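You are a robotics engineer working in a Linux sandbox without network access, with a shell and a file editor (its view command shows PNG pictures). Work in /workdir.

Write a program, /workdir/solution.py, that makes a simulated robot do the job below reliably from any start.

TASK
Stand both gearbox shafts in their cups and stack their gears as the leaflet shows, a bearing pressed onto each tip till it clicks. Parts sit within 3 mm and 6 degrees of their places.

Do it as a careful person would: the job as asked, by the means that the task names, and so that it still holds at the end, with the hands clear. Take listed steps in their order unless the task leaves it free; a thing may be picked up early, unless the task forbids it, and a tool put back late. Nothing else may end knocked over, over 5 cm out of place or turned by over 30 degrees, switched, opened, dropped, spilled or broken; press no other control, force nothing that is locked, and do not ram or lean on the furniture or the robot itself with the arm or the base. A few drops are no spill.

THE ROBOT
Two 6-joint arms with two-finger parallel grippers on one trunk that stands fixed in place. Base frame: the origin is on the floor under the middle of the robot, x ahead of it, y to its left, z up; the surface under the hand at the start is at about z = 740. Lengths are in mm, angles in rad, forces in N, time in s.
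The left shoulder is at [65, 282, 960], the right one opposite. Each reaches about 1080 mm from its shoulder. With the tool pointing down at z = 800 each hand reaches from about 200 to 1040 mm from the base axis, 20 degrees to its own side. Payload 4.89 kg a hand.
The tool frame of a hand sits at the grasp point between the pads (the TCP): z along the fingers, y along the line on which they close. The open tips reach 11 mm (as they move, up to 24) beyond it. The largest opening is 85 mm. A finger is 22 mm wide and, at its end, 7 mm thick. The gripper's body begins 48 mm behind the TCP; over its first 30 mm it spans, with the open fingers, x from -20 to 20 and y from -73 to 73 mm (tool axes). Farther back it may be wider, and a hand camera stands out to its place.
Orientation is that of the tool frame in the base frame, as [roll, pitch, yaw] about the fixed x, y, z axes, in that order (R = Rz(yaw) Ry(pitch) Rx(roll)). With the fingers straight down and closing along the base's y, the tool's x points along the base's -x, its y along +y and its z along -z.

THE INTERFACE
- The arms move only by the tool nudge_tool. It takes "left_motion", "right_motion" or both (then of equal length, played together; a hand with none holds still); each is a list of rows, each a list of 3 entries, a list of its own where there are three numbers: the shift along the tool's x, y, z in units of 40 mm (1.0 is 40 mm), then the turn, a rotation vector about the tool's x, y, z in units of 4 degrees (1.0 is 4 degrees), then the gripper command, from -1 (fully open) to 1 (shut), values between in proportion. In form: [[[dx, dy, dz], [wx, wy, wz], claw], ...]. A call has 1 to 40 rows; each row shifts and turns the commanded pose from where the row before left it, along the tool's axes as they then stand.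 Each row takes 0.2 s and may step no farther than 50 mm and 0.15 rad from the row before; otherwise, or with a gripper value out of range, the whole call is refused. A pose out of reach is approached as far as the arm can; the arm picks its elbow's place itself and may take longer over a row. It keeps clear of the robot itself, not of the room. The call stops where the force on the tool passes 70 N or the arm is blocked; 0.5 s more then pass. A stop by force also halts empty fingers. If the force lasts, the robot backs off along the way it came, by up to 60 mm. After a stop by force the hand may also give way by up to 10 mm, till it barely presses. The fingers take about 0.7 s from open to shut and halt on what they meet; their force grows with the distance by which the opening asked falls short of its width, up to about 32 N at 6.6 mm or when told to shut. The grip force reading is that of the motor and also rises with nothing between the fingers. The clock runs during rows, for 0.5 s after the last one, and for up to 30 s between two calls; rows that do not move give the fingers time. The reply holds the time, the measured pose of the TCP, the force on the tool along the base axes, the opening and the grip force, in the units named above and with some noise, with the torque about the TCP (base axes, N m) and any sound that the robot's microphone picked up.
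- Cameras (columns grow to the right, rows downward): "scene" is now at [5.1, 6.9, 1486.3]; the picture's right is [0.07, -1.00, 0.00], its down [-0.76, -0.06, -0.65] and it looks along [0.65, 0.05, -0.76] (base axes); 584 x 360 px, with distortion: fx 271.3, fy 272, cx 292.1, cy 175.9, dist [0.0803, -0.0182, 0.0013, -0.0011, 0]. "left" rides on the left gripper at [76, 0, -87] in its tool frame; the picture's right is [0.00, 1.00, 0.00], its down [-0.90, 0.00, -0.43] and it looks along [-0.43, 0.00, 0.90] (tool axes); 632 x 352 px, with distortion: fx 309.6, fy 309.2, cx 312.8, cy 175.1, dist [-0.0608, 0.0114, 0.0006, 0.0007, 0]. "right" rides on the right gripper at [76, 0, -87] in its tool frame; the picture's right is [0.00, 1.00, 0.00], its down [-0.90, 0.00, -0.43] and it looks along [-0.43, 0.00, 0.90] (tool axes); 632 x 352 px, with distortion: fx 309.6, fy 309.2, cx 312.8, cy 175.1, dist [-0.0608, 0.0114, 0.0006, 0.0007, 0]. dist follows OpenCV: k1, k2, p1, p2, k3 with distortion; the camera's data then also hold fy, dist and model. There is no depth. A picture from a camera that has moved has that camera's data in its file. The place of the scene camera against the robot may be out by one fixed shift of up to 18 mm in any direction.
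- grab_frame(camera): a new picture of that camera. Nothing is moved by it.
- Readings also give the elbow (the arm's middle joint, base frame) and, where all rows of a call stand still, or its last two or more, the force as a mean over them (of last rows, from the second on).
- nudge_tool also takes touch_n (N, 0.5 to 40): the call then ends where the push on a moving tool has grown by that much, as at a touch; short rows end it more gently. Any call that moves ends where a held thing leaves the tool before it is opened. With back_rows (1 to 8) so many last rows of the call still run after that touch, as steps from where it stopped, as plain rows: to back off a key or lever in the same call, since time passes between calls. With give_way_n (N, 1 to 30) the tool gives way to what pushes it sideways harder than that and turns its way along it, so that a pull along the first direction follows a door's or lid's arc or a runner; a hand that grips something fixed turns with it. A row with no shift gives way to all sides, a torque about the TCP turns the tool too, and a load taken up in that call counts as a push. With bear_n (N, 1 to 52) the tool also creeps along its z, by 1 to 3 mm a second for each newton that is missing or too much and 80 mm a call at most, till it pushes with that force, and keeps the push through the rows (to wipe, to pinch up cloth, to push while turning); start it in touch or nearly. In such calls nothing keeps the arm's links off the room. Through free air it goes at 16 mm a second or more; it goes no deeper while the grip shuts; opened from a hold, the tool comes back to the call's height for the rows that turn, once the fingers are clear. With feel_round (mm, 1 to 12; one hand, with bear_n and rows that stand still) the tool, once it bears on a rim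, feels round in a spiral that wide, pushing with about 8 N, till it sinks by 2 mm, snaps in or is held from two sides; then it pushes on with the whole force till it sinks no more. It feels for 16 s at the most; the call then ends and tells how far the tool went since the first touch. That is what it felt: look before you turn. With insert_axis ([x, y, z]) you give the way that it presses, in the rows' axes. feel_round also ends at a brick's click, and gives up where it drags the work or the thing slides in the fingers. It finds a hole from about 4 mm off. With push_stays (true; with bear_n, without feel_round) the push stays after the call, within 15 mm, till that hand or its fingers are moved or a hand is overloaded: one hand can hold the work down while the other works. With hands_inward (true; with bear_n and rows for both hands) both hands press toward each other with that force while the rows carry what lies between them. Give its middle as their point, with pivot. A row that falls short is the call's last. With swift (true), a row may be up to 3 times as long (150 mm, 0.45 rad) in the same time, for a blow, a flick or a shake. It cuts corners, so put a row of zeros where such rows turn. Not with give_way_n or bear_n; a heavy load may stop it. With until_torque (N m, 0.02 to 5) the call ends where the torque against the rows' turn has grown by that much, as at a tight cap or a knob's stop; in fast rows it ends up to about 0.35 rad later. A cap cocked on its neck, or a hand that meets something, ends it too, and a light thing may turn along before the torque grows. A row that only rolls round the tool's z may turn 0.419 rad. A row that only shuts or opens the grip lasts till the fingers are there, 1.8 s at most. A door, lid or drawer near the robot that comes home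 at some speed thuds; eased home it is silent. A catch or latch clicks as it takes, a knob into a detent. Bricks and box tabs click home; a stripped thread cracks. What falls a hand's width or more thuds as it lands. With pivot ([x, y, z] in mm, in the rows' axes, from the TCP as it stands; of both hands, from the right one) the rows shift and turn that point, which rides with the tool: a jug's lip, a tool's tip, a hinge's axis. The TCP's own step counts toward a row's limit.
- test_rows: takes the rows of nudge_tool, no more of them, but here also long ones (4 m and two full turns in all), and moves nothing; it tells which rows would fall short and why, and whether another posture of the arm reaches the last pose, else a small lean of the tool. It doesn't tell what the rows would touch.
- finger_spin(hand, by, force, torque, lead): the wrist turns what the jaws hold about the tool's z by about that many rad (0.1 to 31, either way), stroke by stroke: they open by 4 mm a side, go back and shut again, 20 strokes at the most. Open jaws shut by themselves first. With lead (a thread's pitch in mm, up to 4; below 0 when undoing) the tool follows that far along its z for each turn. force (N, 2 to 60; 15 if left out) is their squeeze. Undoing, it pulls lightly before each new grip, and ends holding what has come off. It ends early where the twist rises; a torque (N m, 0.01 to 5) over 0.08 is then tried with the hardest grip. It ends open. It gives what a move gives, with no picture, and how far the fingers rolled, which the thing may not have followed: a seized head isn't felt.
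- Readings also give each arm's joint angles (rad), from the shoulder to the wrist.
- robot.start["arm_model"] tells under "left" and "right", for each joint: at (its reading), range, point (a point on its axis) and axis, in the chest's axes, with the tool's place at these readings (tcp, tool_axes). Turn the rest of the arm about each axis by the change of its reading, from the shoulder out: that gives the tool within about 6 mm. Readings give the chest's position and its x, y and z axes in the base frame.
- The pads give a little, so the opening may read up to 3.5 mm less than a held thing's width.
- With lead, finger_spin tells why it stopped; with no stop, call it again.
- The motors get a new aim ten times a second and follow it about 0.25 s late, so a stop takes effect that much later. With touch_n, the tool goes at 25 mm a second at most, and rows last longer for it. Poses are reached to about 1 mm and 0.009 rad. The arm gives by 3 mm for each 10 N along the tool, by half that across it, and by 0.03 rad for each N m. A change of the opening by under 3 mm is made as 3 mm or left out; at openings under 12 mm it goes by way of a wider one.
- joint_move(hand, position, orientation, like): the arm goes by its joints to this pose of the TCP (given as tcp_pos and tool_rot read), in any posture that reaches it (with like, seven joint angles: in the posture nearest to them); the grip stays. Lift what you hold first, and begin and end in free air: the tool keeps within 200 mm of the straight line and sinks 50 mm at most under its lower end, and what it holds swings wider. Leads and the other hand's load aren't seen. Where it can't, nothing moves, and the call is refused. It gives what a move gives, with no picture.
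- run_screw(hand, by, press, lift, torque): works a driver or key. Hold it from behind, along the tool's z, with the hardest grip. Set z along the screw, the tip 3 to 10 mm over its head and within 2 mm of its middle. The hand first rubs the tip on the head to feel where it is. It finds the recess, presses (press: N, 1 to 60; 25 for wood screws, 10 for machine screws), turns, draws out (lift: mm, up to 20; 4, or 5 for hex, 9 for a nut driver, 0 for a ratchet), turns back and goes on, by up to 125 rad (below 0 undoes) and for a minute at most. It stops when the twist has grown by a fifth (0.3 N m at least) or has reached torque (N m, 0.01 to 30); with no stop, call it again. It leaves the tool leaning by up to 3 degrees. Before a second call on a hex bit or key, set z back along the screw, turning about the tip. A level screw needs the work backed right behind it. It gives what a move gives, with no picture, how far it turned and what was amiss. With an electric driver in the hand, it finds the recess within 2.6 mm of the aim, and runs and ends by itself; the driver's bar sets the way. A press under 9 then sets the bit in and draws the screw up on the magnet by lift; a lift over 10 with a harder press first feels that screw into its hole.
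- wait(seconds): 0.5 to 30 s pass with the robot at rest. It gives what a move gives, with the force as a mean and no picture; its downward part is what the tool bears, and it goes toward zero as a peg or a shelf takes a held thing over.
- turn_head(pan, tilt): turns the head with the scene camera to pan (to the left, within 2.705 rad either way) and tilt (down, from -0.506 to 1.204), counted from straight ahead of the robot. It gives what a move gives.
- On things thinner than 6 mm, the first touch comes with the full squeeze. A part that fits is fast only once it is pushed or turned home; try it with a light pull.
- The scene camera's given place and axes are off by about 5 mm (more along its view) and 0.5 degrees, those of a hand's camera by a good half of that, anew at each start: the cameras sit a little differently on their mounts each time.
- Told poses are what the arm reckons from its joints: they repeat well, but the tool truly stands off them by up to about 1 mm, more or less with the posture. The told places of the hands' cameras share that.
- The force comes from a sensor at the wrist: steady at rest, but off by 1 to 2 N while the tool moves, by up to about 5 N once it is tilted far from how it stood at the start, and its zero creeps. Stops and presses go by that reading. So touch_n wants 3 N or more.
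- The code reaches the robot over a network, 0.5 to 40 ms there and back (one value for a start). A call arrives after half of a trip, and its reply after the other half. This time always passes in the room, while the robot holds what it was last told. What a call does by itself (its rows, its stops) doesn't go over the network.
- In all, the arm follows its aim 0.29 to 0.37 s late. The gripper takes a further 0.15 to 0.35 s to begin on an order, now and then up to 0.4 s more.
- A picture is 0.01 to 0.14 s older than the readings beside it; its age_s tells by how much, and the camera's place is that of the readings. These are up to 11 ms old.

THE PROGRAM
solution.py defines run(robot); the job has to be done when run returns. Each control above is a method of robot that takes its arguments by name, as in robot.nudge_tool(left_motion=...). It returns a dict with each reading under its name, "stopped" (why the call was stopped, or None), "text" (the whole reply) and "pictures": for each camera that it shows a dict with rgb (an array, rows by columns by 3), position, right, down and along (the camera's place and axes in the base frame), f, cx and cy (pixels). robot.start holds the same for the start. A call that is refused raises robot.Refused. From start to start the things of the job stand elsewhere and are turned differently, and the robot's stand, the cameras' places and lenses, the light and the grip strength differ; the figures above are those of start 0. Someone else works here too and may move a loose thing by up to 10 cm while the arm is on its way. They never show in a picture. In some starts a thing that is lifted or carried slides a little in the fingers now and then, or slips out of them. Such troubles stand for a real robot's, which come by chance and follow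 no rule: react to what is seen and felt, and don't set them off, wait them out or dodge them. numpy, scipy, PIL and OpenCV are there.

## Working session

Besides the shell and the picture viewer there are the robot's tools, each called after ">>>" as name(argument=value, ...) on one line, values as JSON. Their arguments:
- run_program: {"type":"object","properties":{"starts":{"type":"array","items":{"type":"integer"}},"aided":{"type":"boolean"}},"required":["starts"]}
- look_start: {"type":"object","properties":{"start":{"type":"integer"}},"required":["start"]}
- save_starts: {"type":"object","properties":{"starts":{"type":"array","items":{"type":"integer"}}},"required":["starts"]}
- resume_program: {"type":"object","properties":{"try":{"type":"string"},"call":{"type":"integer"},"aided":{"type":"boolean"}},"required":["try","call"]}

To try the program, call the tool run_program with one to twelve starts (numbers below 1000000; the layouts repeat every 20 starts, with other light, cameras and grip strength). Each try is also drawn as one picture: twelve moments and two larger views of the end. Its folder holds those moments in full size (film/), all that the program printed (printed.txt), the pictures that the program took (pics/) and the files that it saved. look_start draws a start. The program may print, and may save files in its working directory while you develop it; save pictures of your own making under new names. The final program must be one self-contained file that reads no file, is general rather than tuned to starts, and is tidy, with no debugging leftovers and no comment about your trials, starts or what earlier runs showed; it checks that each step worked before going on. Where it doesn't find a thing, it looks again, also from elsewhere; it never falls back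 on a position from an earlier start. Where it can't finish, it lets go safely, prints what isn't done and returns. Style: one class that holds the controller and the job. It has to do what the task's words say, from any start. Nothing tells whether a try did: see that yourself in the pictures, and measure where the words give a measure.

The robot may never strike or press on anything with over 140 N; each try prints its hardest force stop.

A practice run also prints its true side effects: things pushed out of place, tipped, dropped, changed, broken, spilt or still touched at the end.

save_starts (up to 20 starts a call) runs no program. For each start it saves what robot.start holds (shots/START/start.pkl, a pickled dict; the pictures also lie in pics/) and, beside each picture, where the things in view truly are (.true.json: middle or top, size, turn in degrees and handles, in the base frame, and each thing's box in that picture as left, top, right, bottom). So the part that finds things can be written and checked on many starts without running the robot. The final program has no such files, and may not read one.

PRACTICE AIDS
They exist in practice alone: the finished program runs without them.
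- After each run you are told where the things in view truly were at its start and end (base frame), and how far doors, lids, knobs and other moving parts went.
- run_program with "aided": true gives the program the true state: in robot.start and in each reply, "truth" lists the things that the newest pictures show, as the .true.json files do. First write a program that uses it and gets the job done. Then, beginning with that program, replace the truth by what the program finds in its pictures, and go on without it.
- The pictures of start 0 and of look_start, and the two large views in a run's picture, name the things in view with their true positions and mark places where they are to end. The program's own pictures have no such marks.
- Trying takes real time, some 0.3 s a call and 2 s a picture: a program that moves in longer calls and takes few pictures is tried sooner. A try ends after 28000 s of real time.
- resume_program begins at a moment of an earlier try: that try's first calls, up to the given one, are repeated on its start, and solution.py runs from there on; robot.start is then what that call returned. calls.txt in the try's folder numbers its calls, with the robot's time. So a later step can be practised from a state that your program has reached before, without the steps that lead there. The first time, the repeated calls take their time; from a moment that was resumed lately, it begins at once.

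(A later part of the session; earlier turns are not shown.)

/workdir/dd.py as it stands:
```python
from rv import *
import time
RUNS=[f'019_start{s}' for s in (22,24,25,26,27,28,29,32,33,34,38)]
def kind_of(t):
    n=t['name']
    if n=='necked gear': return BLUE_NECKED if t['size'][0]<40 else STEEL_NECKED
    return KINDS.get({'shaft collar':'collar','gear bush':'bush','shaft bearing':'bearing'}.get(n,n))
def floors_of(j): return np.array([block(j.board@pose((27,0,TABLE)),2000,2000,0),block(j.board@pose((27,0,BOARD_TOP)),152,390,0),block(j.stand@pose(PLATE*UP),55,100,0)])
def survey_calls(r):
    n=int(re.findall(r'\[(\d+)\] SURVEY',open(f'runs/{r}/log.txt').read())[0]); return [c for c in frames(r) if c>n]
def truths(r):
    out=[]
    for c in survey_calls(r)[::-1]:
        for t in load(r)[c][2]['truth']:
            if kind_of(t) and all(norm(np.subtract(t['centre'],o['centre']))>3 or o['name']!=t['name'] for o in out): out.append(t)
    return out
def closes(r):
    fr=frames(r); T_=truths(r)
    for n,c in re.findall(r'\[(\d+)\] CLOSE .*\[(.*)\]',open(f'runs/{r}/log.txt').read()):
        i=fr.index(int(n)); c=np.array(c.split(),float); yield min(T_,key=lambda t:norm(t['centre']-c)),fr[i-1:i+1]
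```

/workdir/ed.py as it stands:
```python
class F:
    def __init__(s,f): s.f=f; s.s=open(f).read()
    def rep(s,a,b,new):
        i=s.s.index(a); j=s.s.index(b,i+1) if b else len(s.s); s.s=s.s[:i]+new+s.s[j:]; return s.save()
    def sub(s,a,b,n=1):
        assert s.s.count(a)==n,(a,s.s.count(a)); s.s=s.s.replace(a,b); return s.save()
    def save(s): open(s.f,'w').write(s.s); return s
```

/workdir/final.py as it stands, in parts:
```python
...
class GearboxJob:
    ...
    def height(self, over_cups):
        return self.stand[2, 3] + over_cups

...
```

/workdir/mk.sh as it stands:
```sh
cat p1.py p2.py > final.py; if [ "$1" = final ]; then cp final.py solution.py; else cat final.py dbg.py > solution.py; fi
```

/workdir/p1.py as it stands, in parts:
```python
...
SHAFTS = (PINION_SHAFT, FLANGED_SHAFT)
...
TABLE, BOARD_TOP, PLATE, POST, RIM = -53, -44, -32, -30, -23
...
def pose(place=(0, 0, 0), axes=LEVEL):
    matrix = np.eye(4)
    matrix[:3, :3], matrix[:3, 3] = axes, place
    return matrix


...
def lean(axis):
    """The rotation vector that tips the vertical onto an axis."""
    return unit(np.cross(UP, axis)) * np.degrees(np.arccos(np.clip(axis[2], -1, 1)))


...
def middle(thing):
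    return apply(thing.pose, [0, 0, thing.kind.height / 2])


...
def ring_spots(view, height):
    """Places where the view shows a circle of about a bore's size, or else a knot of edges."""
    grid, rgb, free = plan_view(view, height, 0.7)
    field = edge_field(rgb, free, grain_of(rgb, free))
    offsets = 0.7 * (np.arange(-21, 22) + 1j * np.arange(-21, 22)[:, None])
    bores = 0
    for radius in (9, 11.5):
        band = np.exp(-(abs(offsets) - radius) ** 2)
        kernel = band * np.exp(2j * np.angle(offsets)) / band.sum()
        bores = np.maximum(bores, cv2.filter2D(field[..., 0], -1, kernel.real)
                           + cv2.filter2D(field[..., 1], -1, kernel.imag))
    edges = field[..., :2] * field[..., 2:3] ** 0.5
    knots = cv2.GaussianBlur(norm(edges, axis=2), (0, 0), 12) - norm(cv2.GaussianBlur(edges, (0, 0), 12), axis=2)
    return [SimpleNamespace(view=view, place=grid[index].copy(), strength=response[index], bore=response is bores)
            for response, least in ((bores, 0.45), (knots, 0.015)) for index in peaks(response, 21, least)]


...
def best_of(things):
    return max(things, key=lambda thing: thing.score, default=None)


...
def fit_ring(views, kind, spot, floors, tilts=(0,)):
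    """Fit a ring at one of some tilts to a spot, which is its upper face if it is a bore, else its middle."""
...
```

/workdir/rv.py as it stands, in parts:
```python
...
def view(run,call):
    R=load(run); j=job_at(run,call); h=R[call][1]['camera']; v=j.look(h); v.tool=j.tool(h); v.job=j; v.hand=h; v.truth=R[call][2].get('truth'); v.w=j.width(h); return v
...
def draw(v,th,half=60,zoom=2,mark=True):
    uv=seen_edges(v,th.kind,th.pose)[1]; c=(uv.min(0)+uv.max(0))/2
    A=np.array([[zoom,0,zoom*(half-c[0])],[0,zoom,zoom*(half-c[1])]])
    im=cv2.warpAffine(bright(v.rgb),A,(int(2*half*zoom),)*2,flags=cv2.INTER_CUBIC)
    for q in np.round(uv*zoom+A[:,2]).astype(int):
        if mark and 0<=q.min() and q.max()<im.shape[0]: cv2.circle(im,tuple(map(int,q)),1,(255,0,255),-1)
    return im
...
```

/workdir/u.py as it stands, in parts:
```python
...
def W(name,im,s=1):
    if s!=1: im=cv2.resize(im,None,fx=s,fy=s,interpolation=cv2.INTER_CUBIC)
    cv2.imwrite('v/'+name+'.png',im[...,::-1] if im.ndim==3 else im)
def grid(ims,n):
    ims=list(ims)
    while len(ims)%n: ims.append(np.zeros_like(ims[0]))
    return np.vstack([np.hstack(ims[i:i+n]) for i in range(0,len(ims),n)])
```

```bash
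cd /workdir && python - <<'E'
from ed import F
F('p1.py').sub("(knots, 0.015)","(knots, 0.1)")
E
sh mk.sh; cat > t1.py <<'E'
from dd import *
import sys
for r in RUNS[int(sys.argv[1])::2]:
    for t,calls in closes(r):
        vs=[view(r,c) for c in calls]; j=vs[0].job; fl=floors_of(j); k=kind_of(t); c=np.array(t['centre'])
        if k in SHAFTS: print(r,k.name,c,t['tilt']); continue
        sp=[s for v in vs for s in ring_spots(v,j.height(BOARD_TOP+8)) if norm((s.place-c)[:2])<16]
        if not sp: print(r,k.name,c,t['tilt'],'NO SPOT'); continue
        s=max(sp,key=lambda s:s.strength+s.bore)
        out=''
        for tilts in ((0,),(0,12,24,36,48),(62,76,90)):
            t0=time.process_time(); th=fit_ring(vs,k,s,fl,tilts)
            out+=' | s%.2f e%s tilt %d %.1fs'%(th.score,np.round(middle(th)-c,1),norm(lean(th.pose[:3,2])),time.process_time()-t0)
        print(r[-2:],k.name[:12],'z%d'%c[2],'t%d'%t['tilt'],'B' if s.bore else 'K','%.2f'%s.strength,out,flush=True)
E
(python t1.py 0 > o0.txt 2>&1 & python t1.py 1 > o1.txt 2>&1; wait); cat o0.txt o1.txt | sed 's/  */ /g'
```

```text
22 collar z760 t45 B 0.82 | s0.26 e[ 1.9 0.4 -7.8] tilt 0 0.0s | s0.41 e[ 0.7 -0. -2.8] tilt 45 0.1s | s0.37 e[ 0.5 0. -1.2] tilt 50 0.2s
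22 blue necked z759 t180 B 0.93 | s0.46 e[ 0.2 -0.5 -0.7] tilt 0 0.1s | s0.46 e[ 0.1 -0.4 -0.7] tilt 179 1.9s | s0.14 e[-13.5 -0.8 22.5] tilt 90 2.3s
22 thrust washe z764 t0 B 0.96 | s0.76 e[-0.1 -0.3 0.2] tilt 0 0.0s | s0.77 e[-0.1 -0.3 0.1] tilt 2 0.1s | s0.40 e[ 2.4 0.1 -3.7] tilt 46 0.2s
22 drilled gear z755 t0 B 0.63 | s0.48 e[ 0.6 -0.1 -0.5] tilt 0 0.0s | s0.50 e[ 0.7 -0.4 -0.4] tilt 3 0.6s | s0.16 e[-8.7 5.8 18.9] tilt 75 0.7s
22 thrust washe z752 t0 B 0.65 | s0.43 e[ 0.7 -0.2 -0.7] tilt 0 0.0s | s0.42 e[ 0.6 -0.2 0.4] tilt 6 0.1s | s0.15 e[-1.1 2.1 16.3] tilt 59 0.2s
22 thrust washe z750 t180 B 0.61 | s0.46 e[4.6 2.8 1.3] tilt 0 0.0s | s0.45 e[4.5 2.8 1.7] tilt 2 0.1s | s0.18 e[ 7.6 3.7 15.4] tilt 90 0.2s
22 small gear z766 t29 B 0.87 | s0.29 e[-0.6 4.2 4.2] tilt 0 0.0s | s0.48 e[ 0.3 -0.1 -0.4] tilt 27 0.5s | s0.31 e[0.3 1. 8.5] tilt 74 0.6s
22 bush z746 t0 B 0.90 | s0.87 e[ 0.3 -0.5 -1. ] tilt 0 0.0s | s0.87 e[ 0.3 -0.5 -1. ] tilt 0 0.1s | s0.34 e[ 2. -1. 6.] tilt 48 0.2s
22 thrust washe z762 t0 B 0.98 | s0.75 e[ 0.5 -0.4 0.4] tilt 0 0.0s | s0.75 e[ 0.5 -0.4 0.4] tilt 1 0.2s | s0.21 e[0.6 1.4 8.5] tilt 56 0.2s
22 plain gear z766 t30 B 0.78 | s0.22 e[ 0.7 0.9 -5.3] tilt 0 0.0s | s0.59 e[-0. -0.1 0.1] tilt 29 0.8s | s0.20 e[3.9 6.3 3.2] tilt 65 0.8s
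22 large drille z755 t0 B 0.80 | s0.12 e[10.4 -2.5 3. ] tilt 0 0.0s | s0.19 e[ 3.1 -2.5 20.8] tilt 38 0.9s | s0.21 e[-0.2 4. 25.9] tilt 74 1.0s
22 steel necked z771 t0 B 0.82 | s0.64 e[-0.2 0. -0.7] tilt 0 0.1s | s0.66 e[-0.4 0. -0.7] tilt 2 1.9s | s0.26 e[ 9.8 -0.6 1.6] tilt 60 2.4s
22 collar z744 t180 B 0.97 | s0.76 e[-0.2 -0.3 -0.3] tilt 0 0.0s | s0.78 e[-0.1 -0.2 -0.3] tilt 1 0.1s | s0.00 e[ 0.1 -0.1 1.3] tilt 51 0.2s
22 large plain z755 t180 B 0.72 | s0.71 e[ 0. -0.1 0. ] tilt 0 0.0s | s0.72 e[ 0.1 -0. 0.1] tilt 1 0.8s | s0.12 e[-2.4 3.3 30.1] tilt 77 0.9s
25 blue necked z759 t180 B 0.91 | s0.72 e[ 0.7 0.1 -0.2] tilt 0 0.1s | s0.73 e[ 0.8 0.1 -0.2] tilt 179 2.0s | s0.16 e[5.9 1.6 8. ] tilt 116 2.5s
25 thrust washe z759 t43 B 0.82 | s0.19 e[ 1.8 1.9 -8.8] tilt 0 0.0s | s0.56 e[-0.1 -0. 1. ] tilt 43 0.2s | s0.56 e[-0.1 -0.1 0.9] tilt 43 0.2s
25 thrust washe z750 t0 B 0.97 | s0.88 e[0.4 0.3 0.6] tilt 0 0.0s | s0.88 e[0.4 0.3 0.6] tilt 0 0.2s | s0.23 e[ 0.3 3. 10.8] tilt 56 0.2s
25 collar z744 t0 B 0.95 | s0.79 e[ 0.6 0.2 -0.1] tilt 0 0.0s | s0.81 e[ 0.8 0.1 -0.1] tilt 3 0.1s | s0.27 e[0.6 0.7 5.9] tilt 62 0.2s
25 thrust washe z758 t39 B 0.82 | s0.25 e[ 0.9 -1.2 -3.1] tilt 0 0.0s | s0.58 e[ 0.3 -0.5 1. ] tilt 38 0.2s | s0.26 e[-0.5 -1.6 5.7] tilt 66 0.2s
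25 drilled gear z761 t17 B 0.67 | s0.36 e[ 0.4 0.4 -1.5] tilt 0 0.0s | s0.77 e[-0. -0.3 0.9] tilt 16 0.8s | s0.21 e[-1.7 1.5 20.4] tilt 77 0.8s
25 small gear z777 t90 B 0.61 | s0.15 e[-5.1 1.6 5.8] tilt 0 0.0s | s0.22 e[-6.3 4.1 6.9] tilt 40 0.6s | s0.33 e[-6.3 7.8 13.6] tilt 88 0.6s
25 collar z744 t0 B 0.96 | s0.49 e[ 0.5 -0.5 1.8] tilt 0 0.0s | s0.57 e[ 0.9 -0.3 0.9] tilt 9 0.1s | s0.00 e[ 1. -0.7 2.2] tilt 47 0.2s
25 bush z746 t0 B 0.88 | s0.70 e[ 0.1 -0.8 -0.1] tilt 0 0.0s | s0.70 e[ 0.2 -0.7 -0.1] tilt 1 0.1s | s0.26 e[ 1.6 -2.1 7.7] tilt 57 0.2s
25 thrust washe z762 t180 B 0.98 | s0.65 e[0.2 0.3 0.3] tilt 0 0.0s | s0.67 e[ 0.4 0.3 -0. ] tilt 6 0.1s | s0.45 e[-1.2 -1.5 7. ] tilt 37 0.2s
25 steel necked z768 t28 B 0.89 | s0.31 e[-0.5 -6.2 6. ] tilt 0 0.1s | s0.51 e[ 0.2 -0.5 1.3] tilt 30 1.8s | s0.27 e[ 3.1 -11.1 5.4] tilt 59 2.4s
25 large drille z755 t0 B 0.99 | s0.66 e[ 0.5 -0.2 0. ] tilt 0 0.0s | s0.66 e[ 0.5 -0.2 -0. ] tilt 0 0.8s | s0.17 e[-3.1 -3.3 36.7] tilt 77 1.0s
25 large plain z755 t0 B 0.97 | s0.26 e[7. 6.7 8.3] tilt 0 0.0s | s0.27 e[6.7 6.9 8.4] tilt 3 0.8s | s0.19 e[-1.9 5.4 17.5] tilt 88 0.9s
25 plain gear z755 t0 B 0.93 | s0.46 e[ 0.4 -0.1 -1. ] tilt 0 0.0s | s0.47 e[ 0.6 -0.1 -1. ] tilt 1 0.8s | s0.14 e[-1.9 0.7 18.3] tilt 76 0.8s
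27 small gear z764 t42 B 0.64 | s0.20 e[0. 6. 4.1] tilt 0 0.0s | s0.55 e[-0.1 -0.3 0.2] tilt 42 0.6s | s0.26 e[-1.8 2.6 16.5] tilt 74 0.6s
27 blue necked z759 t0 B 0.89 | s0.74 e[-0.2 -0.9 -0.3] tilt 0 0.1s | s0.74 e[-0.2 -0.9 -0.2] tilt 0 1.9s | s0.17 e[ 6.7 -3.8 19.8] tilt 63 2.4s
27 thrust washe z750 t0 B 0.82 | s0.73 e[-5.2 -5.9 3.1] tilt 0 0.0s | s0.73 e[-5.1 -5.9 3. ] tilt 0 0.1s | s0.26 e[-4.9 -2.6 12.1] tilt 52 0.2s
27 thrust washe z752 t0 B 0.83 | s0.71 e[-0.2 -0.9 1.2] tilt 0 0.0s | s0.72 e[-0.2 -0.9 1.1] tilt 0 0.1s | s0.26 e[-0.3 2.1 10.7] tilt 53 0.2s
27 thrust washe z764 t5 B 0.95 | s0.81 e[-0.2 -0.2 1.1] tilt 0 0.0s | s0.84 e[-0.2 -0.3 1.3] tilt 3 0.1s | s0.27 e[-0.2 -0.3 1. ] tilt 58 0.2s
27 drilled gear z755 t180 B 0.97 | s0.30 e[ -2.7 -17.2 7.2] tilt 0 0.0s | s0.31 e[ -3. -17. 7.3] tilt 3 0.7s | s0.22 e[ -7.8 -17.1 29.1] tilt 63 0.8s
27 collar z765 t0 B 0.97 | s0.59 e[ 0.2 -0.3 0.1] tilt 0 0.0s | s0.60 e[ 0.4 -0.3 0.2] tilt 2 0.1s | s0.26 e[ 1.2 -1. 1.8] tilt 59 0.2s
019_start27 pinion shaft [680. 11. 763.] 98
27 thrust washe z762 t180 B 0.98 | s0.91 e[-0.9 -0.4 1.4] tilt 0 0.0s | s0.91 e[-0.9 -0.4 1.4] tilt 0 0.1s | s0.27 e[-2.6 -0.4 1.8] tilt 53 0.2s
019_start27 flanged shaft [ 715. -102. 763.] 92
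27 large drille z766 t22 B 0.90 | s0.33 e[-0.2 -2.3 -0.8] tilt 0 0.0s | s0.98 e[-0.7 -1. 0.8] tilt 21 0.9s | s0.17 e[-3.1 -2.5 19.7] tilt 75 1.0s
27 bush z755 t0 B 0.93 | s0.74 e[-0.8 -0.3 0.8] tilt 0 0.0s | s0.74 e[-0.9 -0.3 0.8] tilt 0 0.1s | s0.32 e[ 1.6 -1.1 6.5] tilt 49 0.2s
27 large plain z755 t0 B 0.66 | s0.79 e[-0.3 -0.7 1.3] tilt 0 0.0s | s0.81 e[-0.3 -0.7 1.3] tilt 0 0.8s | s0.14 e[-3. -2.2 24.7] tilt 77 0.9s
27 steel necked z759 t0 B 0.86 | s0.88 e[-0.5 -0.9 0.3] tilt 0 0.1s | s0.87 e[-0.6 -0.9 0.3] tilt 1 1.9s | s0.24 e[ 3.4 -1.1 13.5] tilt 58 2.4s
27 collar z744 t0 B 0.95 | s0.79 e[-0.9 -0.8 2. ] tilt 0 0.0s | s0.80 e[-0.9 -0.8 2. ] tilt 0 0.1s | s0.36 e[-0.5 -1. 7.5] tilt 47 0.2s
27 plain gear z755 t0 B 0.82 | s0.77 e[-0.9 -0.7 0.7] tilt 0 0.0s | s0.78 e[-0.9 -0.7 0.8] tilt 0 0.7s | s0.17 e[-3.3 -1.3 19.4] tilt 75 0.8s
29 thrust washe z764 t0 B 0.96 | s0.76 e[-0.8 0.2 0.1] tilt 0 0.0s | s0.77 e[-0.7 0.2 -0.1] tilt 2 0.1s | s0.43 e[ 0.2 0.9 -2.2] tilt 38 0.2s
29 bearing z754 t0 B 0.98 | s0.57 e[-0. -0.1 -1.6] tilt 0 0.0s | s0.57 e[-0.2 -0.1 -1.4] tilt 2 0.2s | s0.27 e[-0.4 -0.3 8.9] tilt 60 0.3s
29 small gear z757 t174 B 0.93 | s0.51 e[ 0.8 0.3 -1. ] tilt 0 0.0s | s0.56 e[ 0.4 0. -1.1] tilt 5 0.6s | s0.21 e[ 1.8 -0.4 10.7] tilt 63 0.7s
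29 collar z767 t9 B 0.97 | s0.42 e[-1. -0.4 -0.1] tilt 0 0.0s | s0.50 e[-0.6 -0.3 0.3] tilt 8 0.1s | s0.27 e[-0.2 -1. 0.6] tilt 51 0.1s
29 thrust washe z750 t180 B 0.94 | s0.19 e[11.4 6.1 8.3] tilt 0 0.0s | s0.15 e[14.8 8.7 4.4] tilt 30 0.2s | s0.17 e[12. 6.1 11.6] tilt 57 0.2s
29 blue necked z759 t0 B 0.94 | s0.69 e[ 0.6 0.7 -1.4] tilt 0 0.1s | s0.69 e[ 0.7 0.6 -1.4] tilt 1 2.0s | s0.24 e[ 2.1 1.6 16.7] tilt 51 2.5s
29 thrust washe z758 t141 B 0.84 | s0.27 e[-1.2 2.5 4.8] tilt 0 0.0s | s0.56 e[-0.1 -0.1 -0.9] tilt 39 0.2s | s0.25 e[-1. 1. 3.2] tilt 55 0.2s
29 drilled gear z755 t0 B 0.80 | s0.45 e[ 0.1 0.4 -2. ] tilt 0 0.0s | s0.46 e[ 0.4 0.3 -2.1] tilt 2 0.7s | s0.20 e[-5.8 8.7 17.8] tilt 74 0.8s
019_start29 pinion shaft [797. 175. 760.] 94
29 collar z744 t0 B 0.96 | s0.48 e[-0.1 -0.1 1.4] tilt 0 0.0s | s0.58 e[ 0.4 -0. 0.9] tilt 8 0.1s | s0.00 e[ 0.7 -0.2 2.2] tilt 48 0.2s
019_start29 flanged shaft [795. 24. 763.] 98
29 bush z755 t0 B 0.95 | s0.79 e[-0.2 0.7 -1. ] tilt 0 0.0s | s0.81 e[ 0.1 0.7 -1.1] tilt 2 0.1s | s0.00 e[3.3 1.4 0.9] tilt 48 0.2s
29 large drille z761 t13 B 0.97 | s0.38 e[-0.6 -1.8 1.5] tilt 0 0.0s | s0.73 e[-0.4 -0.1 0. ] tilt 11 1.0s | s0.15 e[-4.8 4.7 18.7] tilt 76 1.1s
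29 large plain z764 t21 B 0.61 | s0.21 e[ 2.1 -1. 6.1] tilt 0 0.0s | s0.47 e[-0.6 -0.2 -2. ] tilt 20 0.8s | s0.15 e[-1.6 3.6 27.1] tilt 75 0.9s
29 thrust washe z764 t0 B 0.97 | s0.73 e[-0.4 0.2 -1.3] tilt 0 0.0s | s0.77 e[-0.3 0.2 -1.4] tilt 5 0.1s | s0.35 e[ 1.2 1.6 -3.3] tilt 49 0.2s
29 plain gear z755 t0 B 0.87 | s0.48 e[-0.1 -0.3 -1.4] tilt 0 0.0s | s0.51 e[ 0. -0.4 -1.3] tilt 1 0.7s | s0.13 e[-11.6 7.6 26.2] tilt 93 0.8s
29 thrust washe z764 t0 B 0.96 | s0.72 e[-0.6 0.4 -1.2] tilt 0 0.0s | s0.75 e[-0.5 0.3 -1.4] tilt 6 0.1s | s0.28 e[-2.4 0.2 -0.1] tilt 58 0.2s
29 steel necked z759 t0 B 0.94 | s0.64 e[-0.6 0.4 -1.8] tilt 0 0.1s | s0.66 e[-0.9 0.4 -1.5] tilt 2 2.0s | s0.22 e[ 2.6 -2. 12.4] tilt 52 2.6s
33 blue necked z759 t0 B 0.91 | s0.62 e[ 0.8 -0.4 -1.2] tilt 0 0.1s | s0.62 e[ 1. -0.7 -1.2] tilt 1 2.1s | s0.00 e[7. 4.1 5.2] tilt 57 2.5s
33 thrust washe z750 t180 B 0.93 | s0.75 e[0.7 0.5 0.7] tilt 0 0.0s | s0.75 e[0.8 0.5 0.7] tilt 0 0.1s | s0.21 e[ 0.7 3.7 10.4] tilt 56 0.2s
33 collar z744 t0 B 0.95 | s0.57 e[ 0.9 -0.5 -0.5] tilt 0 0.0s | s0.62 e[ 1.5 -0.7 -0.9] tilt 8 0.1s | s0.00 e[ 1.5 -0. 1.5] tilt 48 0.2s
33 small gear z755 t0 B 0.95 | s0.57 e[ 1. -0.2 -0.5] tilt 0 0.0s | s0.56 e[ 1.1 -0.3 -0.7] tilt 1 0.6s | s0.20 e[-0.6 -1.8 21.3] tilt 79 0.6s
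33 thrust washe z750 t0 B 0.94 | s0.73 e[ 0.8 -0.1 1. ] tilt 0 0.0s | s0.73 e[ 0.8 -0.1 1. ] tilt 1 0.1s | s0.45 e[0.1 0.8 4.7] tilt 36 0.2s
33 thrust washe z762 t0 B 0.97 | s0.67 e[ 0.5 -0.2 0.2] tilt 0 0.0s | s0.70 e[ 0.5 -0.3 0.1] tilt 4 0.1s | s0.44 e[-0.7 1. 4.6] tilt 36 0.2s
33 drilled gear z762 t161 B 0.76 | s0.27 e[-0.6 -0.1 -2.8] tilt 0 0.0s | s0.49 e[ 0.7 -0.3 -0.9] tilt 19 0.7s | s0.14 e[-14.7 -6.4 21.4] tilt 89 0.7s
019_start33 pinion shaft [732. 156. 760.] 94
019_start33 flanged shaft [539. -18. 788.] 109
33 thrust washe z757 t32 K 0.11 | s0.11 e[ 4.9 21.7 13.3] tilt 0 0.0s | s0.14 e[ 2.9 21.4 17.9] tilt 54 0.4s | s0.81 e[-4. 25.9 19.3] tilt 77 0.5s
33 large plain z774 t20 B 0.77 | s0.35 e[-1.2 -0.4 0. ] tilt 0 0.0s | s0.75 e[0.6 0.1 0.9] tilt 19 0.8s | s0.00 e[-0.1 -2.5 3.2] tilt 62 0.9s
33 bush z755 t0 B 0.87 | s0.60 e[ 0.4 -0.6 0.2] tilt 0 0.0s | s0.60 e[ 0.3 -0.7 0.2] tilt 0 0.1s | s0.34 e[ 2. -2.1 6.6] tilt 49 0.2s
33 plain gear z761 t163 B 0.50 | s0.26 e[ 0. -0.5 -0.7] tilt 0 0.0s | s0.43 e[-0.4 -0.1 1.5] tilt 16 0.7s | s0.19 e[-3.3 -7.4 12.2] tilt 76 0.8s
33 large drille z761 t168 B 0.93 | s0.38 e[ 0.4 -1.2 -1.9] tilt 0 0.0s | s0.91 e[ 0.3 -0.5 0.4] tilt 12 0.9s | s0.21 e[-5.7 -7.5 15.7] tilt 75 1.0s
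33 steel necked z765 t18 B 0.78 | s0.45 e[ 0.3 -2.8 -3.1] tilt 0 0.1s | s0.64 e[-0.1 -0.6 0.3] tilt 16 2.1s | s0.00 e[ 5.3 -9.4 2.4] tilt 57 2.6s
33 collar z744 t0 B 0.95 | s0.83 e[ 0.3 -0.4 0.4] tilt 0 0.0s | s0.84 e[ 0.4 -0.4 0.3] tilt 1 0.1s | s0.29 e[-0.5 -2.1 7.2] tilt 56 0.2s
38 thrust washe z762 t21 B 0.85 | s0.44 e[ 0.2 -0. 3.7] tilt 0 0.0s | s0.51 e[ 0.4 1.2 -0.3] tilt 21 0.2s | s0.29 e[ 1.5 -0.6 1.1] tilt 50 0.2s
38 collar z753 t0 B 0.84 | s0.31 e[-1.2 2.4 6.9] tilt 0 0.0s | s0.31 e[-1.1 2. 7.9] tilt 22 0.1s | s0.21 e[0.1 1.1 5.8] tilt 64 0.2s
38 small gear z755 t0 B 0.94 | s0.77 e[ 0.3 0.9 -0.6] tilt 0 0.0s | s0.76 e[ 0.3 0.9 -0.6] tilt 0 0.6s | s0.23 e[ 0.1 1.7 12.2] tilt 75 0.6s
38 drilled gear z755 t0 B 0.73 | s0.66 e[-0.2 1.4 -0.9] tilt 0 0.0s | s0.67 e[-0.1 1.2 -0.8] tilt 2 0.7s | s0.19 e[-5.2 4.2 16.7] tilt 72 0.8s
38 blue necked z765 t20 B 0.81 | s0.35 e[ 2. 3.5 -6.1] tilt 0 0.1s | s0.54 e[ 1.1 1.4 -1.8] tilt 17 2.0s | s0.29 e[ 4.8 10. 1.6] tilt 52 2.5s
38 thrust washe z750 t0 B 0.87 | s0.70 e[0.2 1.4 0.8] tilt 0 0.0s | s0.70 e[0.2 1.4 0.9] tilt 1 0.1s | s0.20 e[-0.6 4.9 11.2] tilt 55 0.2s
38 thrust washe z762 t180 B 0.98 | s0.81 e[ 0.9 1.3 -0.7] tilt 0 0.0s | s0.82 e[ 0.9 1.3 -0.8] tilt 2 0.1s | s0.47 e[-0.2 2.5 4.1] tilt 36 0.2s
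38 bush z767 t0 B 0.95 | s0.72 e[ 0.6 1.1 -1.7] tilt 0 0.0s | s0.73 e[ 0.8 1.1 -1.8] tilt 1 0.1s | s0.28 e[3.2 0.4 2.7] tilt 51 0.2s
38 large drille z766 t24 B 0.94 | s0.21 e[ 0. -2.8 4.8] tilt 0 0.0s | s0.84 e[0.2 1. 0.1] tilt 23 0.9s | s0.20 e[-3.8 2.5 18.4] tilt 75 1.1s
38 collar z744 t0 B 0.96 | s0.57 e[ 0.7 0.5 -0.8] tilt 0 0.0s | s0.62 e[ 1.2 0.5 -1.1] tilt 6 0.1s | s0.00 e[1.3 0.3 1.1] tilt 48 0.2s
38 thrust washe z764 t0 B 0.97 | s0.76 e[ 0.8 0.9 -1.1] tilt 0 0.0s | s0.78 e[ 0.9 0.9 -1.3] tilt 3 0.1s | s0.25 e[ 0.6 0.9 -1. ] tilt 66 0.2s
38 plain gear z755 t0 B 0.88 | s0.52 e[ 1. 0.8 -1.5] tilt 0 0.0s | s0.54 e[ 1.1 0.8 -1.5] tilt 1 0.8s | s0.19 e[-1.6 4.4 16.4] tilt 76 0.9s
38 large plain z755 t0 B 0.81 | s0.57 e[ 0.3 0.6 -1.3] tilt 0 0.0s | s0.59 e[ 0.4 0.6 -1.3] tilt 1 0.8s | s0.12 e[-4. 2.8 22.2] tilt 76 1.0s
38 steel necked z759 t0 B 0.92 | s0.65 e[ 0.2 0.9 -1.2] tilt 0 0.1s | s0.68 e[-0. 0.9 -1.1] tilt 1 2.2s | s0.14 e[ 5.4 6.2 20.1] tilt 65 2.7s
24 thrust washe z764 t0 B 0.98 | s0.86 e[0.1 0.3 0.2] tilt 0 0.0s | s0.87 e[0.2 0.3 0.1] tilt 1 0.1s | s0.45 e[ 1.3 -0.3 -1.6] tilt 43 0.2s
24 thrust washe z750 t0 B 0.96 | s0.86 e[-0.2 0.2 0.2] tilt 0 0.0s | s0.86 e[-0.2 0.2 0.2] tilt 0 0.1s | s0.22 e[-0.1 3. 9.6] tilt 56 0.2s
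24 small gear z755 t0 B 0.95 | s0.81 e[ 0.3 0.2 -0.6] tilt 0 0.0s | s0.81 e[ 0.3 0.2 -0.7] tilt 0 0.5s | s0.23 e[-0.7 2.6 11.9] tilt 75 0.6s
24 thrust washe z764 t4 B 0.97 | s0.80 e[ 0.8 -0.2 0.2] tilt 0 0.0s | s0.83 e[ 0.8 -0.2 0.3] tilt 3 0.1s | s0.26 e[-0.1 -0.4 0.5] tilt 57 0.2s
24 blue necked z759 t180 B 0.92 | s0.63 e[ 0.6 0.3 -0.1] tilt 0 0.1s | s0.63 e[ 0.6 0.2 -0.1] tilt 179 1.8s | s0.18 e[-15.5 -3.8 23.8] tilt 76 2.3s
24 drilled gear z763 t158 B 0.76 | s0.28 e[-0.5 3. 3.7] tilt 0 0.0s | s0.71 e[ 0.4 -0.1 -0.4] tilt 21 0.7s | s0.22 e[-5.5 2.1 14.5] tilt 73 0.8s
24 collar z753 t0 B 0.98 | s0.77 e[ 0. 0.3 -0.9] tilt 0 0.0s | s0.77 e[ 0.1 0.3 -1. ] tilt 0 0.1s | s0.00 e[0.2 0.3 2.7] tilt 46 0.1s
019_start24 pinion shaft [781. 61. 760.] 94
24 collar z765 t0 B 0.89 | s0.73 e[ 0.9 0.1 -0.4] tilt 0 0.0s | s0.74 e[ 1.1 0.1 -0.5] tilt 2 0.1s | s0.27 e[0.1 0. 8. ] tilt 57 0.2s
019_start24 flanged shaft [737. -55. 769.] 92
24 thrust washe z771 t136 B 0.68 | s0.30 e[-0.6 -7.7 -6.4] tilt 0 0.0s | s0.33 e[-3.6 -2.7 10.9] tilt 50 0.1s | s0.28 e[-1.4 -6.3 -1.5] tilt 57 0.2s
24 bush z767 t0 B 0.71 | s0.63 e[ 0.3 -0.6 -0.3] tilt 0 0.0s | s0.61 e[ 0.1 -0.6 -0.3] tilt 2 0.1s | s0.28 e[ 0.9 0.3 10.2] tilt 60 0.2s
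24 large plain z767 t0 B 0.63 | s0.57 e[ 0. -0.1 -0.5] tilt 0 0.0s | s0.58 e[ 0. -0.1 -0.6] tilt 0 0.7s | s0.22 e[-15.8 -9.3 32.8] tilt 89 0.8s
24 steel necked z759 t0 B 0.87 | s0.85 e[ 0.4 0.2 -0.5] tilt 0 0.1s | s0.83 e[ 0.3 0.2 -0.5] tilt 1 1.9s | s0.18 e[ 4.3 0.2 13.6] tilt 65 2.6s
24 large drille z755 t180 B 0.55 | s0.63 e[-0.1 -0.4 -0.4] tilt 0 0.0s | s0.63 e[-0.1 -0.4 -0.5] tilt 0 1.0s | s0.17 e[-10.7 -4.9 34.8] tilt 75 1.1s
24 plain gear z767 t0 B 0.63 | s0.54 e[ 0.8 0.1 -0.3] tilt 0 0.0s | s0.55 e[ 0.8 0.1 -0.3] tilt 0 0.8s | s0.16 e[-1.3 0.7 17.4] tilt 76 0.9s
26 blue necked z759 t0 B 0.88 | s0.77 e[-0.1 -0. -0.9] tilt 0 0.1s | s0.77 e[-0.1 -0. -0.9] tilt 0 2.0s | s0.21 e[ 3.9 -1. 10.8] tilt 58 2.5s
26 thrust washe z753 t8 B 0.81 | s0.65 e[ 0.3 -0.4 -1. ] tilt 0 0.0s | s0.71 e[ 0.2 -0.3 0.1] tilt 9 0.1s | s0.30 e[-2.6 -3. 12.6] tilt 50 0.2s
26 thrust washe z752 t8 B 0.82 | s0.57 e[ 2.1 5.4 -0.1] tilt 0 0.0s | s0.66 e[2.1 5.6 1.1] tilt 9 0.1s | s0.25 e[-1.6 2.8 7.9] tilt 60 0.2s
26 drilled gear z753 t21 B 0.86 | s0.34 e[-2.7 -0.2 0.5] tilt 0 0.0s | s0.72 e[-0.5 0.1 -0.2] tilt 20 0.7s | s0.32 e[-8.7 -1.7 25.3] tilt 76 0.8s
26 collar z753 t180 B 0.98 | s0.80 e[-0.3 -0.8 -0.6] tilt 0 0.0s | s0.80 e[-0.2 -0.8 -0.7] tilt 0 0.1s | s0.35 e[ 0.4 -1.1 3.6] tilt 51 0.2s
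26 thrust washe z750 t0 B 0.79 | s0.65 e[ 7.1 14.3 2. ] tilt 0 0.0s | s0.70 e[ 7. 14.6 3.9] tilt 10 0.1s | s0.31 e[ 4. 10.5 16.7] tilt 56 0.2s
26 small gear z764 t44 B 0.69 | s0.23 e[-1.2 7.1 5.7] tilt 0 0.0s | s0.71 e[-0.4 0.2 0.5] tilt 44 0.6s | s0.30 e[ 0.5 -5.7 2. ] tilt 75 0.6s
26 collar z753 t0 B 0.96 | s0.82 e[-0.6 0.3 -0.7] tilt 0 0.0s | s0.83 e[-0.5 0.3 -0.8] tilt 2 0.1s | s0.37 e[-0.6 -0.4 3.8] tilt 52 0.2s
26 thrust washe z762 t0 B 0.98 | s0.88 e[ 0.1 0. -0. ] tilt 0 0.0s | s0.89 e[ 0.1 0. -0.1] tilt 1 0.1s | s0.28 e[-1.1 -0.3 0.1] tilt 55 0.2s
26 large drille z762 t167 B 0.95 | s0.00 e[-0. -2.1 -0.3] tilt 0 0.0s | s0.93 e[ 0.1 -0.6 -0.6] tilt 13 0.9s | s0.26 e[-5. 4.3 17.4] tilt 76 1.0s
26 plain gear z762 t17 B 0.83 | s0.32 e[-0.9 -2.5 1.8] tilt 0 0.0s | s0.74 e[-0.2 -0.3 -1.3] tilt 16 0.7s | s0.18 e[-2.9 0.6 18.8] tilt 74 0.8s
26 bush z751 t90 B 0.62 | s0.14 e[-0.2 -2.2 -3.5] tilt 0 0.0s | s0.22 e[-0.1 -2.7 -0.5] tilt 40 0.1s | s0.24 e[-1.7 -0.6 7.2] tilt 78 0.2s
26 steel necked z759 t0 B 0.86 | s0.86 e[ 0.1 -0.7 -1.6] tilt 0 0.1s | s0.85 e[-0. -0.7 -1.5] tilt 1 1.9s | s0.23 e[ 3.5 -0.2 13.1] tilt 59 2.4s
26 large plain z755 t0 B 0.74 | s0.71 e[ 0. -0.2 -0.9] tilt 0 0.0s | s0.72 e[ 0.1 -0.2 -1. ] tilt 0 0.8s | s0.17 e[-10.2 -0.3 23. ] tilt 75 0.9s
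28 collar z753 t0 B 0.97 | s0.64 e[-0. -0.2 0.5] tilt 0 0.0s | s0.66 e[ 0.2 -0.6 -0.1] tilt 5 0.1s | s0.00 e[ 0.4 -0.1 2.6] tilt 54 0.2s
28 small gear z755 t0 B 0.96 | s0.54 e[-0.4 -0.1 -0.3] tilt 0 0.0s | s0.53 e[-0.3 -0.1 -0.5] tilt 0 0.5s | s0.26 e[-0.6 -0.6 14.4] tilt 75 0.6s
28 blue necked z759 t0 B 0.94 | s0.68 e[ 0.5 -0.2 -1.2] tilt 0 0.1s | s0.69 e[ 0.5 -0.1 -1.2] tilt 0 1.9s | s0.33 e[3.6 3.4 7.3] tilt 46 2.3s
28 thrust washe z750 t0 B 0.95 | s0.76 e[-0.6 0.2 1. ] tilt 0 0.0s | s0.77 e[-0.6 0.2 1.1] tilt 1 0.1s | s0.20 e[-0.7 2.8 11. ] tilt 58 0.2s
28 drilled gear z755 t0 B 0.72 | s0.48 e[ 0.4 0.5 -1. ] tilt 0 0.0s | s0.49 e[ 0.6 0.2 -1. ] tilt 3 0.7s | s0.22 e[-13.6 7.1 29.9] tilt 91 0.8s
28 thrust washe z764 t0 B 0.82 | s0.54 e[0.3 0.1 0.5] tilt 0 0.0s | s0.58 e[0.3 0. 0.4] tilt 5 0.1s | s0.00 e[-1.7 -0.5 2.6] tilt 53 0.2s
28 thrust washe z762 t0 B 0.82 | s0.56 e[6.4 8.1 2.6] tilt 0 0.0s | s0.59 e[6.3 8. 2.6] tilt 5 0.1s | s0.00 e[6.2 7.8 3.5] tilt 45 0.2s
28 collar z753 t0 B 0.96 | s0.59 e[-0.1 0.2 1. ] tilt 0 0.0s | s0.63 e[0.3 0.2 0.7] tilt 7 0.1s | s0.00 e[0.4 0.1 2.5] tilt 49 0.2s
28 large drille z765 t20 B 0.93 | s0.34 e[-0.6 -0.1 1.9] tilt 0 0.0s | s1.02 e[-0.2 -0. 0.6] tilt 19 1.0s | s0.20 e[-5.9 -0.2 24.8] tilt 75 1.1s
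28 steel necked z768 t30 B 0.83 | s0.36 e[-0.9 -5.5 4. ] tilt 0 0.1s | s0.69 e[-0.8 0.6 0.4] tilt 29 2.0s | s0.34 e[ 3.3 -12.2 0.5] tilt 59 2.5s
28 plain gear z755 t0 B 0.88 | s0.78 e[-0.8 0.3 0.4] tilt 0 0.0s | s0.80 e[-0.7 0.3 0.5] tilt 0 0.8s | s0.19 e[-2.6 0.7 19.8] tilt 77 0.8s
28 large plain z755 t0 B 0.68 | s0.81 e[-0.6 0.6 0.8] tilt 0 0.0s | s0.83 e[-0.6 0.6 0.8] tilt 0 0.8s | s0.15 e[-3.3 2.1 22.2] tilt 76 0.9s
28 bush z755 t0 B 0.96 | s0.80 e[-0.6 -0.1 0.2] tilt 0 0.0s | s0.80 e[-0.6 -0.1 0.1] tilt 0 0.1s | s0.29 e[-1.5 1.2 9.1] tilt 60 0.2s
32 thrust washe z759 t43 B 0.81 | s0.23 e[-0.7 -2. 6. ] tilt 0 0.0s | s0.54 e[-0.4 1. 0.1] tilt 44 0.2s | s0.50 e[-0.4 0.9 0.4] tilt 45 0.2s
32 small gear z755 t0 B 0.95 | s0.82 e[ 0.1 0.9 -1.4] tilt 0 0.0s | s0.82 e[ 0.2 0.8 -1.5] tilt 0 0.5s | s0.19 e[-1.4 1.3 17.4] tilt 77 0.7s
32 thrust washe z750 t0 B 0.89 | s0.73 e[-0.3 0.9 1.2] tilt 0 0.0s | s0.73 e[-0.3 0.9 1.1] tilt 0 0.2s | s0.00 e[-0.7 0.5 3.3] tilt 39 0.2s
32 thrust washe z761 t54 B 0.85 | s0.22 e[17.8 -2.5 -2.2] tilt 0 0.0s | s0.31 e[17. -2.9 -5.7] tilt 27 0.2s | s0.25 e[14.8 -6.5 -2.4] tilt 67 0.2s
32 collar z756 t17 B 0.88 | s0.37 e[ 0.1 0.5 -1.5] tilt 0 0.0s | s0.56 e[ 0. 0.6 -0.3] tilt 15 0.1s | s0.33 e[ 2.2 -0.2 5.4] tilt 53 0.1s
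32 blue necked z766 t23 B 0.85 | s0.39 e[ 0.9 2.8 -5.6] tilt 0 0.1s | s0.64 e[-0.2 0.3 -0.6] tilt 21 1.9s | s0.32 e[ 4. 10.8 0.9] tilt 56 2.4s
32 drilled gear z755 t0 B 0.70 | s0.64 e[-0.1 0.5 -0.6] tilt 0 0.0s | s0.65 e[ 0. 0.3 -0.6] tilt 2 0.8s | s0.20 e[-1.5 0.2 16.9] tilt 76 0.8s
32 thrust washe z762 t0 B 0.98 | s0.85 e[0. 0.8 0.4] tilt 0 0.0s | s0.86 e[0.1 0.8 0.3] tilt 2 0.1s | s0.42 e[-1.8 -1.3 8.7] tilt 40 0.2s
32 large drille z766 t22 B 0.94 | s0.28 e[0.4 0.2 0.7] tilt 0 0.0s | s0.93 e[ 0.8 0.4 -0.8] tilt 21 1.0s | s0.20 e[-10.6 1. 22.2] tilt 75 1.1s
32 bush z755 t0 B 0.94 | s0.88 e[ 0.8 0.9 -2.1] tilt 0 0.0s | s0.88 e[ 0.8 0.8 -2.2] tilt 0 0.1s | s0.00 e[3.5 2. 0.9] tilt 47 0.2s
32 steel necked z759 t180 B 0.92 | s0.74 e[ 0.2 0.8 -0. ] tilt 0 0.1s | s0.75 e[ 0.3 0.8 -0.1] tilt 179 2.1s | s0.17 e[ 4. -6.6 8.4] tilt 120 2.5s
32 collar z749 t31 B 0.79 | s0.36 e[ 1. 0.5 -2.7] tilt 0 0.0s | s0.41 e[ 1.9 0.6 -2.3] tilt 36 0.1s | s0.29 e[1.9 0.3 0.4] tilt 59 0.2s
32 large plain z755 t0 B 0.67 | s0.61 e[-0.2 1. -1. ] tilt 0 0.0s | s0.62 e[-0.1 1. -1.1] tilt 1 0.8s | s0.12 e[-2.5 -1. 24.6] tilt 77 0.9s
32 plain gear z755 t0 B 0.86 | s0.66 e[ 0.3 0.9 -0.9] tilt 0 0.0s | s0.67 e[ 0.4 1. -0.9] tilt 1 0.7s | s0.13 e[-2.8 3. 24.7] tilt 77 0.8s
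34 small gear z755 t0 B 0.96 | s0.58 e[ 0.3 -0.9 -0.7] tilt 0 0.0s | s0.58 e[ 0.3 -0.9 -0.7] tilt 0 0.6s | s0.19 e[-12.6 -11.6 25.7] tilt 77 0.6s
34 collar z753 t180 B 0.97 | s0.66 e[-0.8 -0.6 -1. ] tilt 0 0.0s | s0.67 e[-0.7 -0.5 -1.1] tilt 1 0.1s | s0.00 e[-0.2 -0.8 0.9] tilt 50 0.2s
34 drilled gear z755 t0 B 0.75 | s0.48 e[ 0.1 0.1 -0.7] tilt 0 0.0s | s0.49 e[ 0.3 0.3 -0.7] tilt 2 0.7s | s0.11 e[-12. 11.5 24.3] tilt 89 0.8s
34 thrust washe z750 t180 B 0.97 | s0.82 e[-0.1 -0.6 0.8] tilt 0 0.0s | s0.83 e[-0. -0.6 0.7] tilt 1 0.1s | s0.22 e[ 0.2 2.5 10.4] tilt 56 0.2s
34 thrust washe z750 t0 B 0.49 | s0.40 e[-0.1 -0.2 1.1] tilt 0 0.0s | s0.41 e[-0.1 -0.2 0.6] tilt 6 0.1s | s0.19 e[-0.7 -1.2 13. ] tilt 60 0.2s
34 blue necked z768 t107 B 0.54 | s0.18 e[-3.2 -1.2 8.8] tilt 0 0.1s | s0.17 e[ 3. -4.6 8.3] tilt 44 1.9s | s0.33 e[-8.3 -8. 27.1] tilt 101 2.6s
019_start34 pinion shaft [784. 110. 760.] 94
34 thrust washe z762 t0 B 0.98 | s0.71 e[-0.8 -0.3 0.8] tilt 0 0.0s | s0.72 e[-0.6 -0.3 0.5] tilt 5 0.1s | s0.24 e[-2.1 -0.3 1.3] tilt 54 0.2s
019_start34 flanged shaft [764. 48. 761.] 96
34 large plain z779 t28 B 0.57 | s0.18 e[1.9 1.3 0.4] tilt 0 0.0s | s0.64 e[-0.4 -0.4 -0.6] tilt 28 0.9s | s0.15 e[-2.5 2.9 15.8] tilt 75 1.0s
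34 thrust washe z750 t180 B 0.97 | s0.88 e[-0.8 -0.7 0.5] tilt 0 0.0s | s0.88 e[-0.8 -0.7 0.5] tilt 1 0.1s | s0.23 e[-0.7 -3.5 10.5] tilt 54 0.2s
34 bush z746 t0 B 0.92 | s0.85 e[-0.4 -0.1 -0.4] tilt 0 0.0s | s0.85 e[-0.3 -0.1 -0.4] tilt 0 0.1s | s0.00 e[ 2.3 -1.7 1.6] tilt 45 0.2s
34 plain gear z778 t29 B 0.49 | s0.19 e[3.2 3. 1.6] tilt 0 0.0s | s0.48 e[-1. 0.2 -0.1] tilt 28 0.8s | s0.24 e[ 3. 7.7 -2.1] tilt 75 0.9s
34 steel necked z771 t0 B 0.78 | s0.64 e[-0.1 -0.5 -2.1] tilt 0 0.1s | s0.63 e[-0.2 -0.5 -2.1] tilt 1 2.0s | s0.25 e[ 6.4 -0.6 3.7] tilt 61 2.6s
34 large drille z755 t180 B 0.69 | s0.79 e[-0.8 -0.6 -0.3] tilt 0 0.0s | s0.79 e[-0.8 -0.6 -0.3] tilt 0 1.0s | s0.20 e[-3.7 -1.1 25.8] tilt 75 1.1s
34 collar z753 t0 B 0.97 | s0.87 e[-0.8 -0.9 -0.4] tilt 0 0.0s | s0.87 e[-0.7 -0.9 -0.4] tilt 0 0.1s | s0.33 e[-1.2 -1. 6.9] tilt 51 0.2s
```

```bash
cd /workdir && cat > t2.py <<'E'
from dd import *
import sys
ims=[]
for r in ('019_start25','019_start26','019_start34'):
    for t,calls in closes(r):
        k=kind_of(t); c=np.array(t['centre'])
        if k in SHAFTS or not 60<t['tilt']<120: continue
        vs=[view(r,c) for c in calls]; j=vs[0].job; fl=floors_of(j)
        sp=[s for v in vs for s in ring_spots(v,j.height(BOARD_TOP+8)) if norm((s.place-c)[:2])<25 and not s.bore]
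        fs=[]
        for s in sp:
            th=fit_ring(vs,k,s,fl,(62,76,90)); fs.append(th)
            print(r[-2:],k.name[:12],'z%d'%c[2],'t%d'%t['tilt'],'%.2f'%s.strength,s.place-c,' | s%.2f e%s tilt %d'%(th.score,np.round(middle(th)-c,1),norm(lean(th.pose[:3,2]))))
        th=best_of(fs); ims+=[draw(v,th,60,2) for v in vs]
W('a',grid(ims,6))
E
python t2.py; grep -n "def W" -A4 u.py; grep -n "def grid" -A5 u.py
```

```text
25 small gear z777 t90 0.27 [ -8.08 -22.18 -19.51]  | s0.34 e[-20.6 -33.4   3.1] tilt 89
25 small gear z777 t90 0.19 [ 14.32 -11.68 -19.51]  | s0.35 e[  1.2 -12.1  11.8] tilt 89
25 small gear z777 t90 0.28 [  3.12 -13.01 -19.51]  | s0.37 e[-11.7  -5.3  12.2] tilt 75
26 bush z751 t90 0.16 [-1.1   3.62  5.69]  | s0.44 e[ 0.  -0.6  0.2] tilt 88
26 bush z751 t90 0.18 [-1.2  -5.77  5.69]  | s0.44 e[ 0.  -0.6  0.2] tilt 88
34 blue necked  z768 t107 0.21 [  9.3   -9.19 -11.11]  | s0.00 e[  5.9 -11.3   6. ] tilt 75
34 blue necked  z768 t107 0.19 [  5.1   11.81 -11.11]  | s0.45 e[-1.3 -0.9  2.4] tilt 101
34 blue necked  z768 t107 0.23 [  6.3  -13.32 -11.11]  | s0.31 e[-2.6 -1.7 -1.1] tilt 106
34 blue necked  z768 t107 0.22 [  4.9   -2.12 -11.11]  | s0.41 e[-0.6 -1.2 -1. ] tilt 106
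34 blue necked  z768 t107 0.19 [-13.3   -2.82 -11.11]  | s0.29 e[-9.2 -3.   0.7] tilt 104
22:def W(name,im,s=1):
23-    if s!=1: im=cv2.resize(im,None,fx=s,fy=s,interpolation=cv2.INTER_CUBIC)
24-    cv2.imwrite('v/'+name+'.png',im[...,::-1] if im.ndim==3 else im)
25-def grid(ims,n):
26-    ims=list(ims)
25:def grid(ims,n):
26-    ims=list(ims)
27-    while len(ims)%n: ims.append(np.zeros_like(ims[0]))
28-    return np.vstack([np.hstack(ims[i:i+n]) for i in range(0,len(ims),n)])
```

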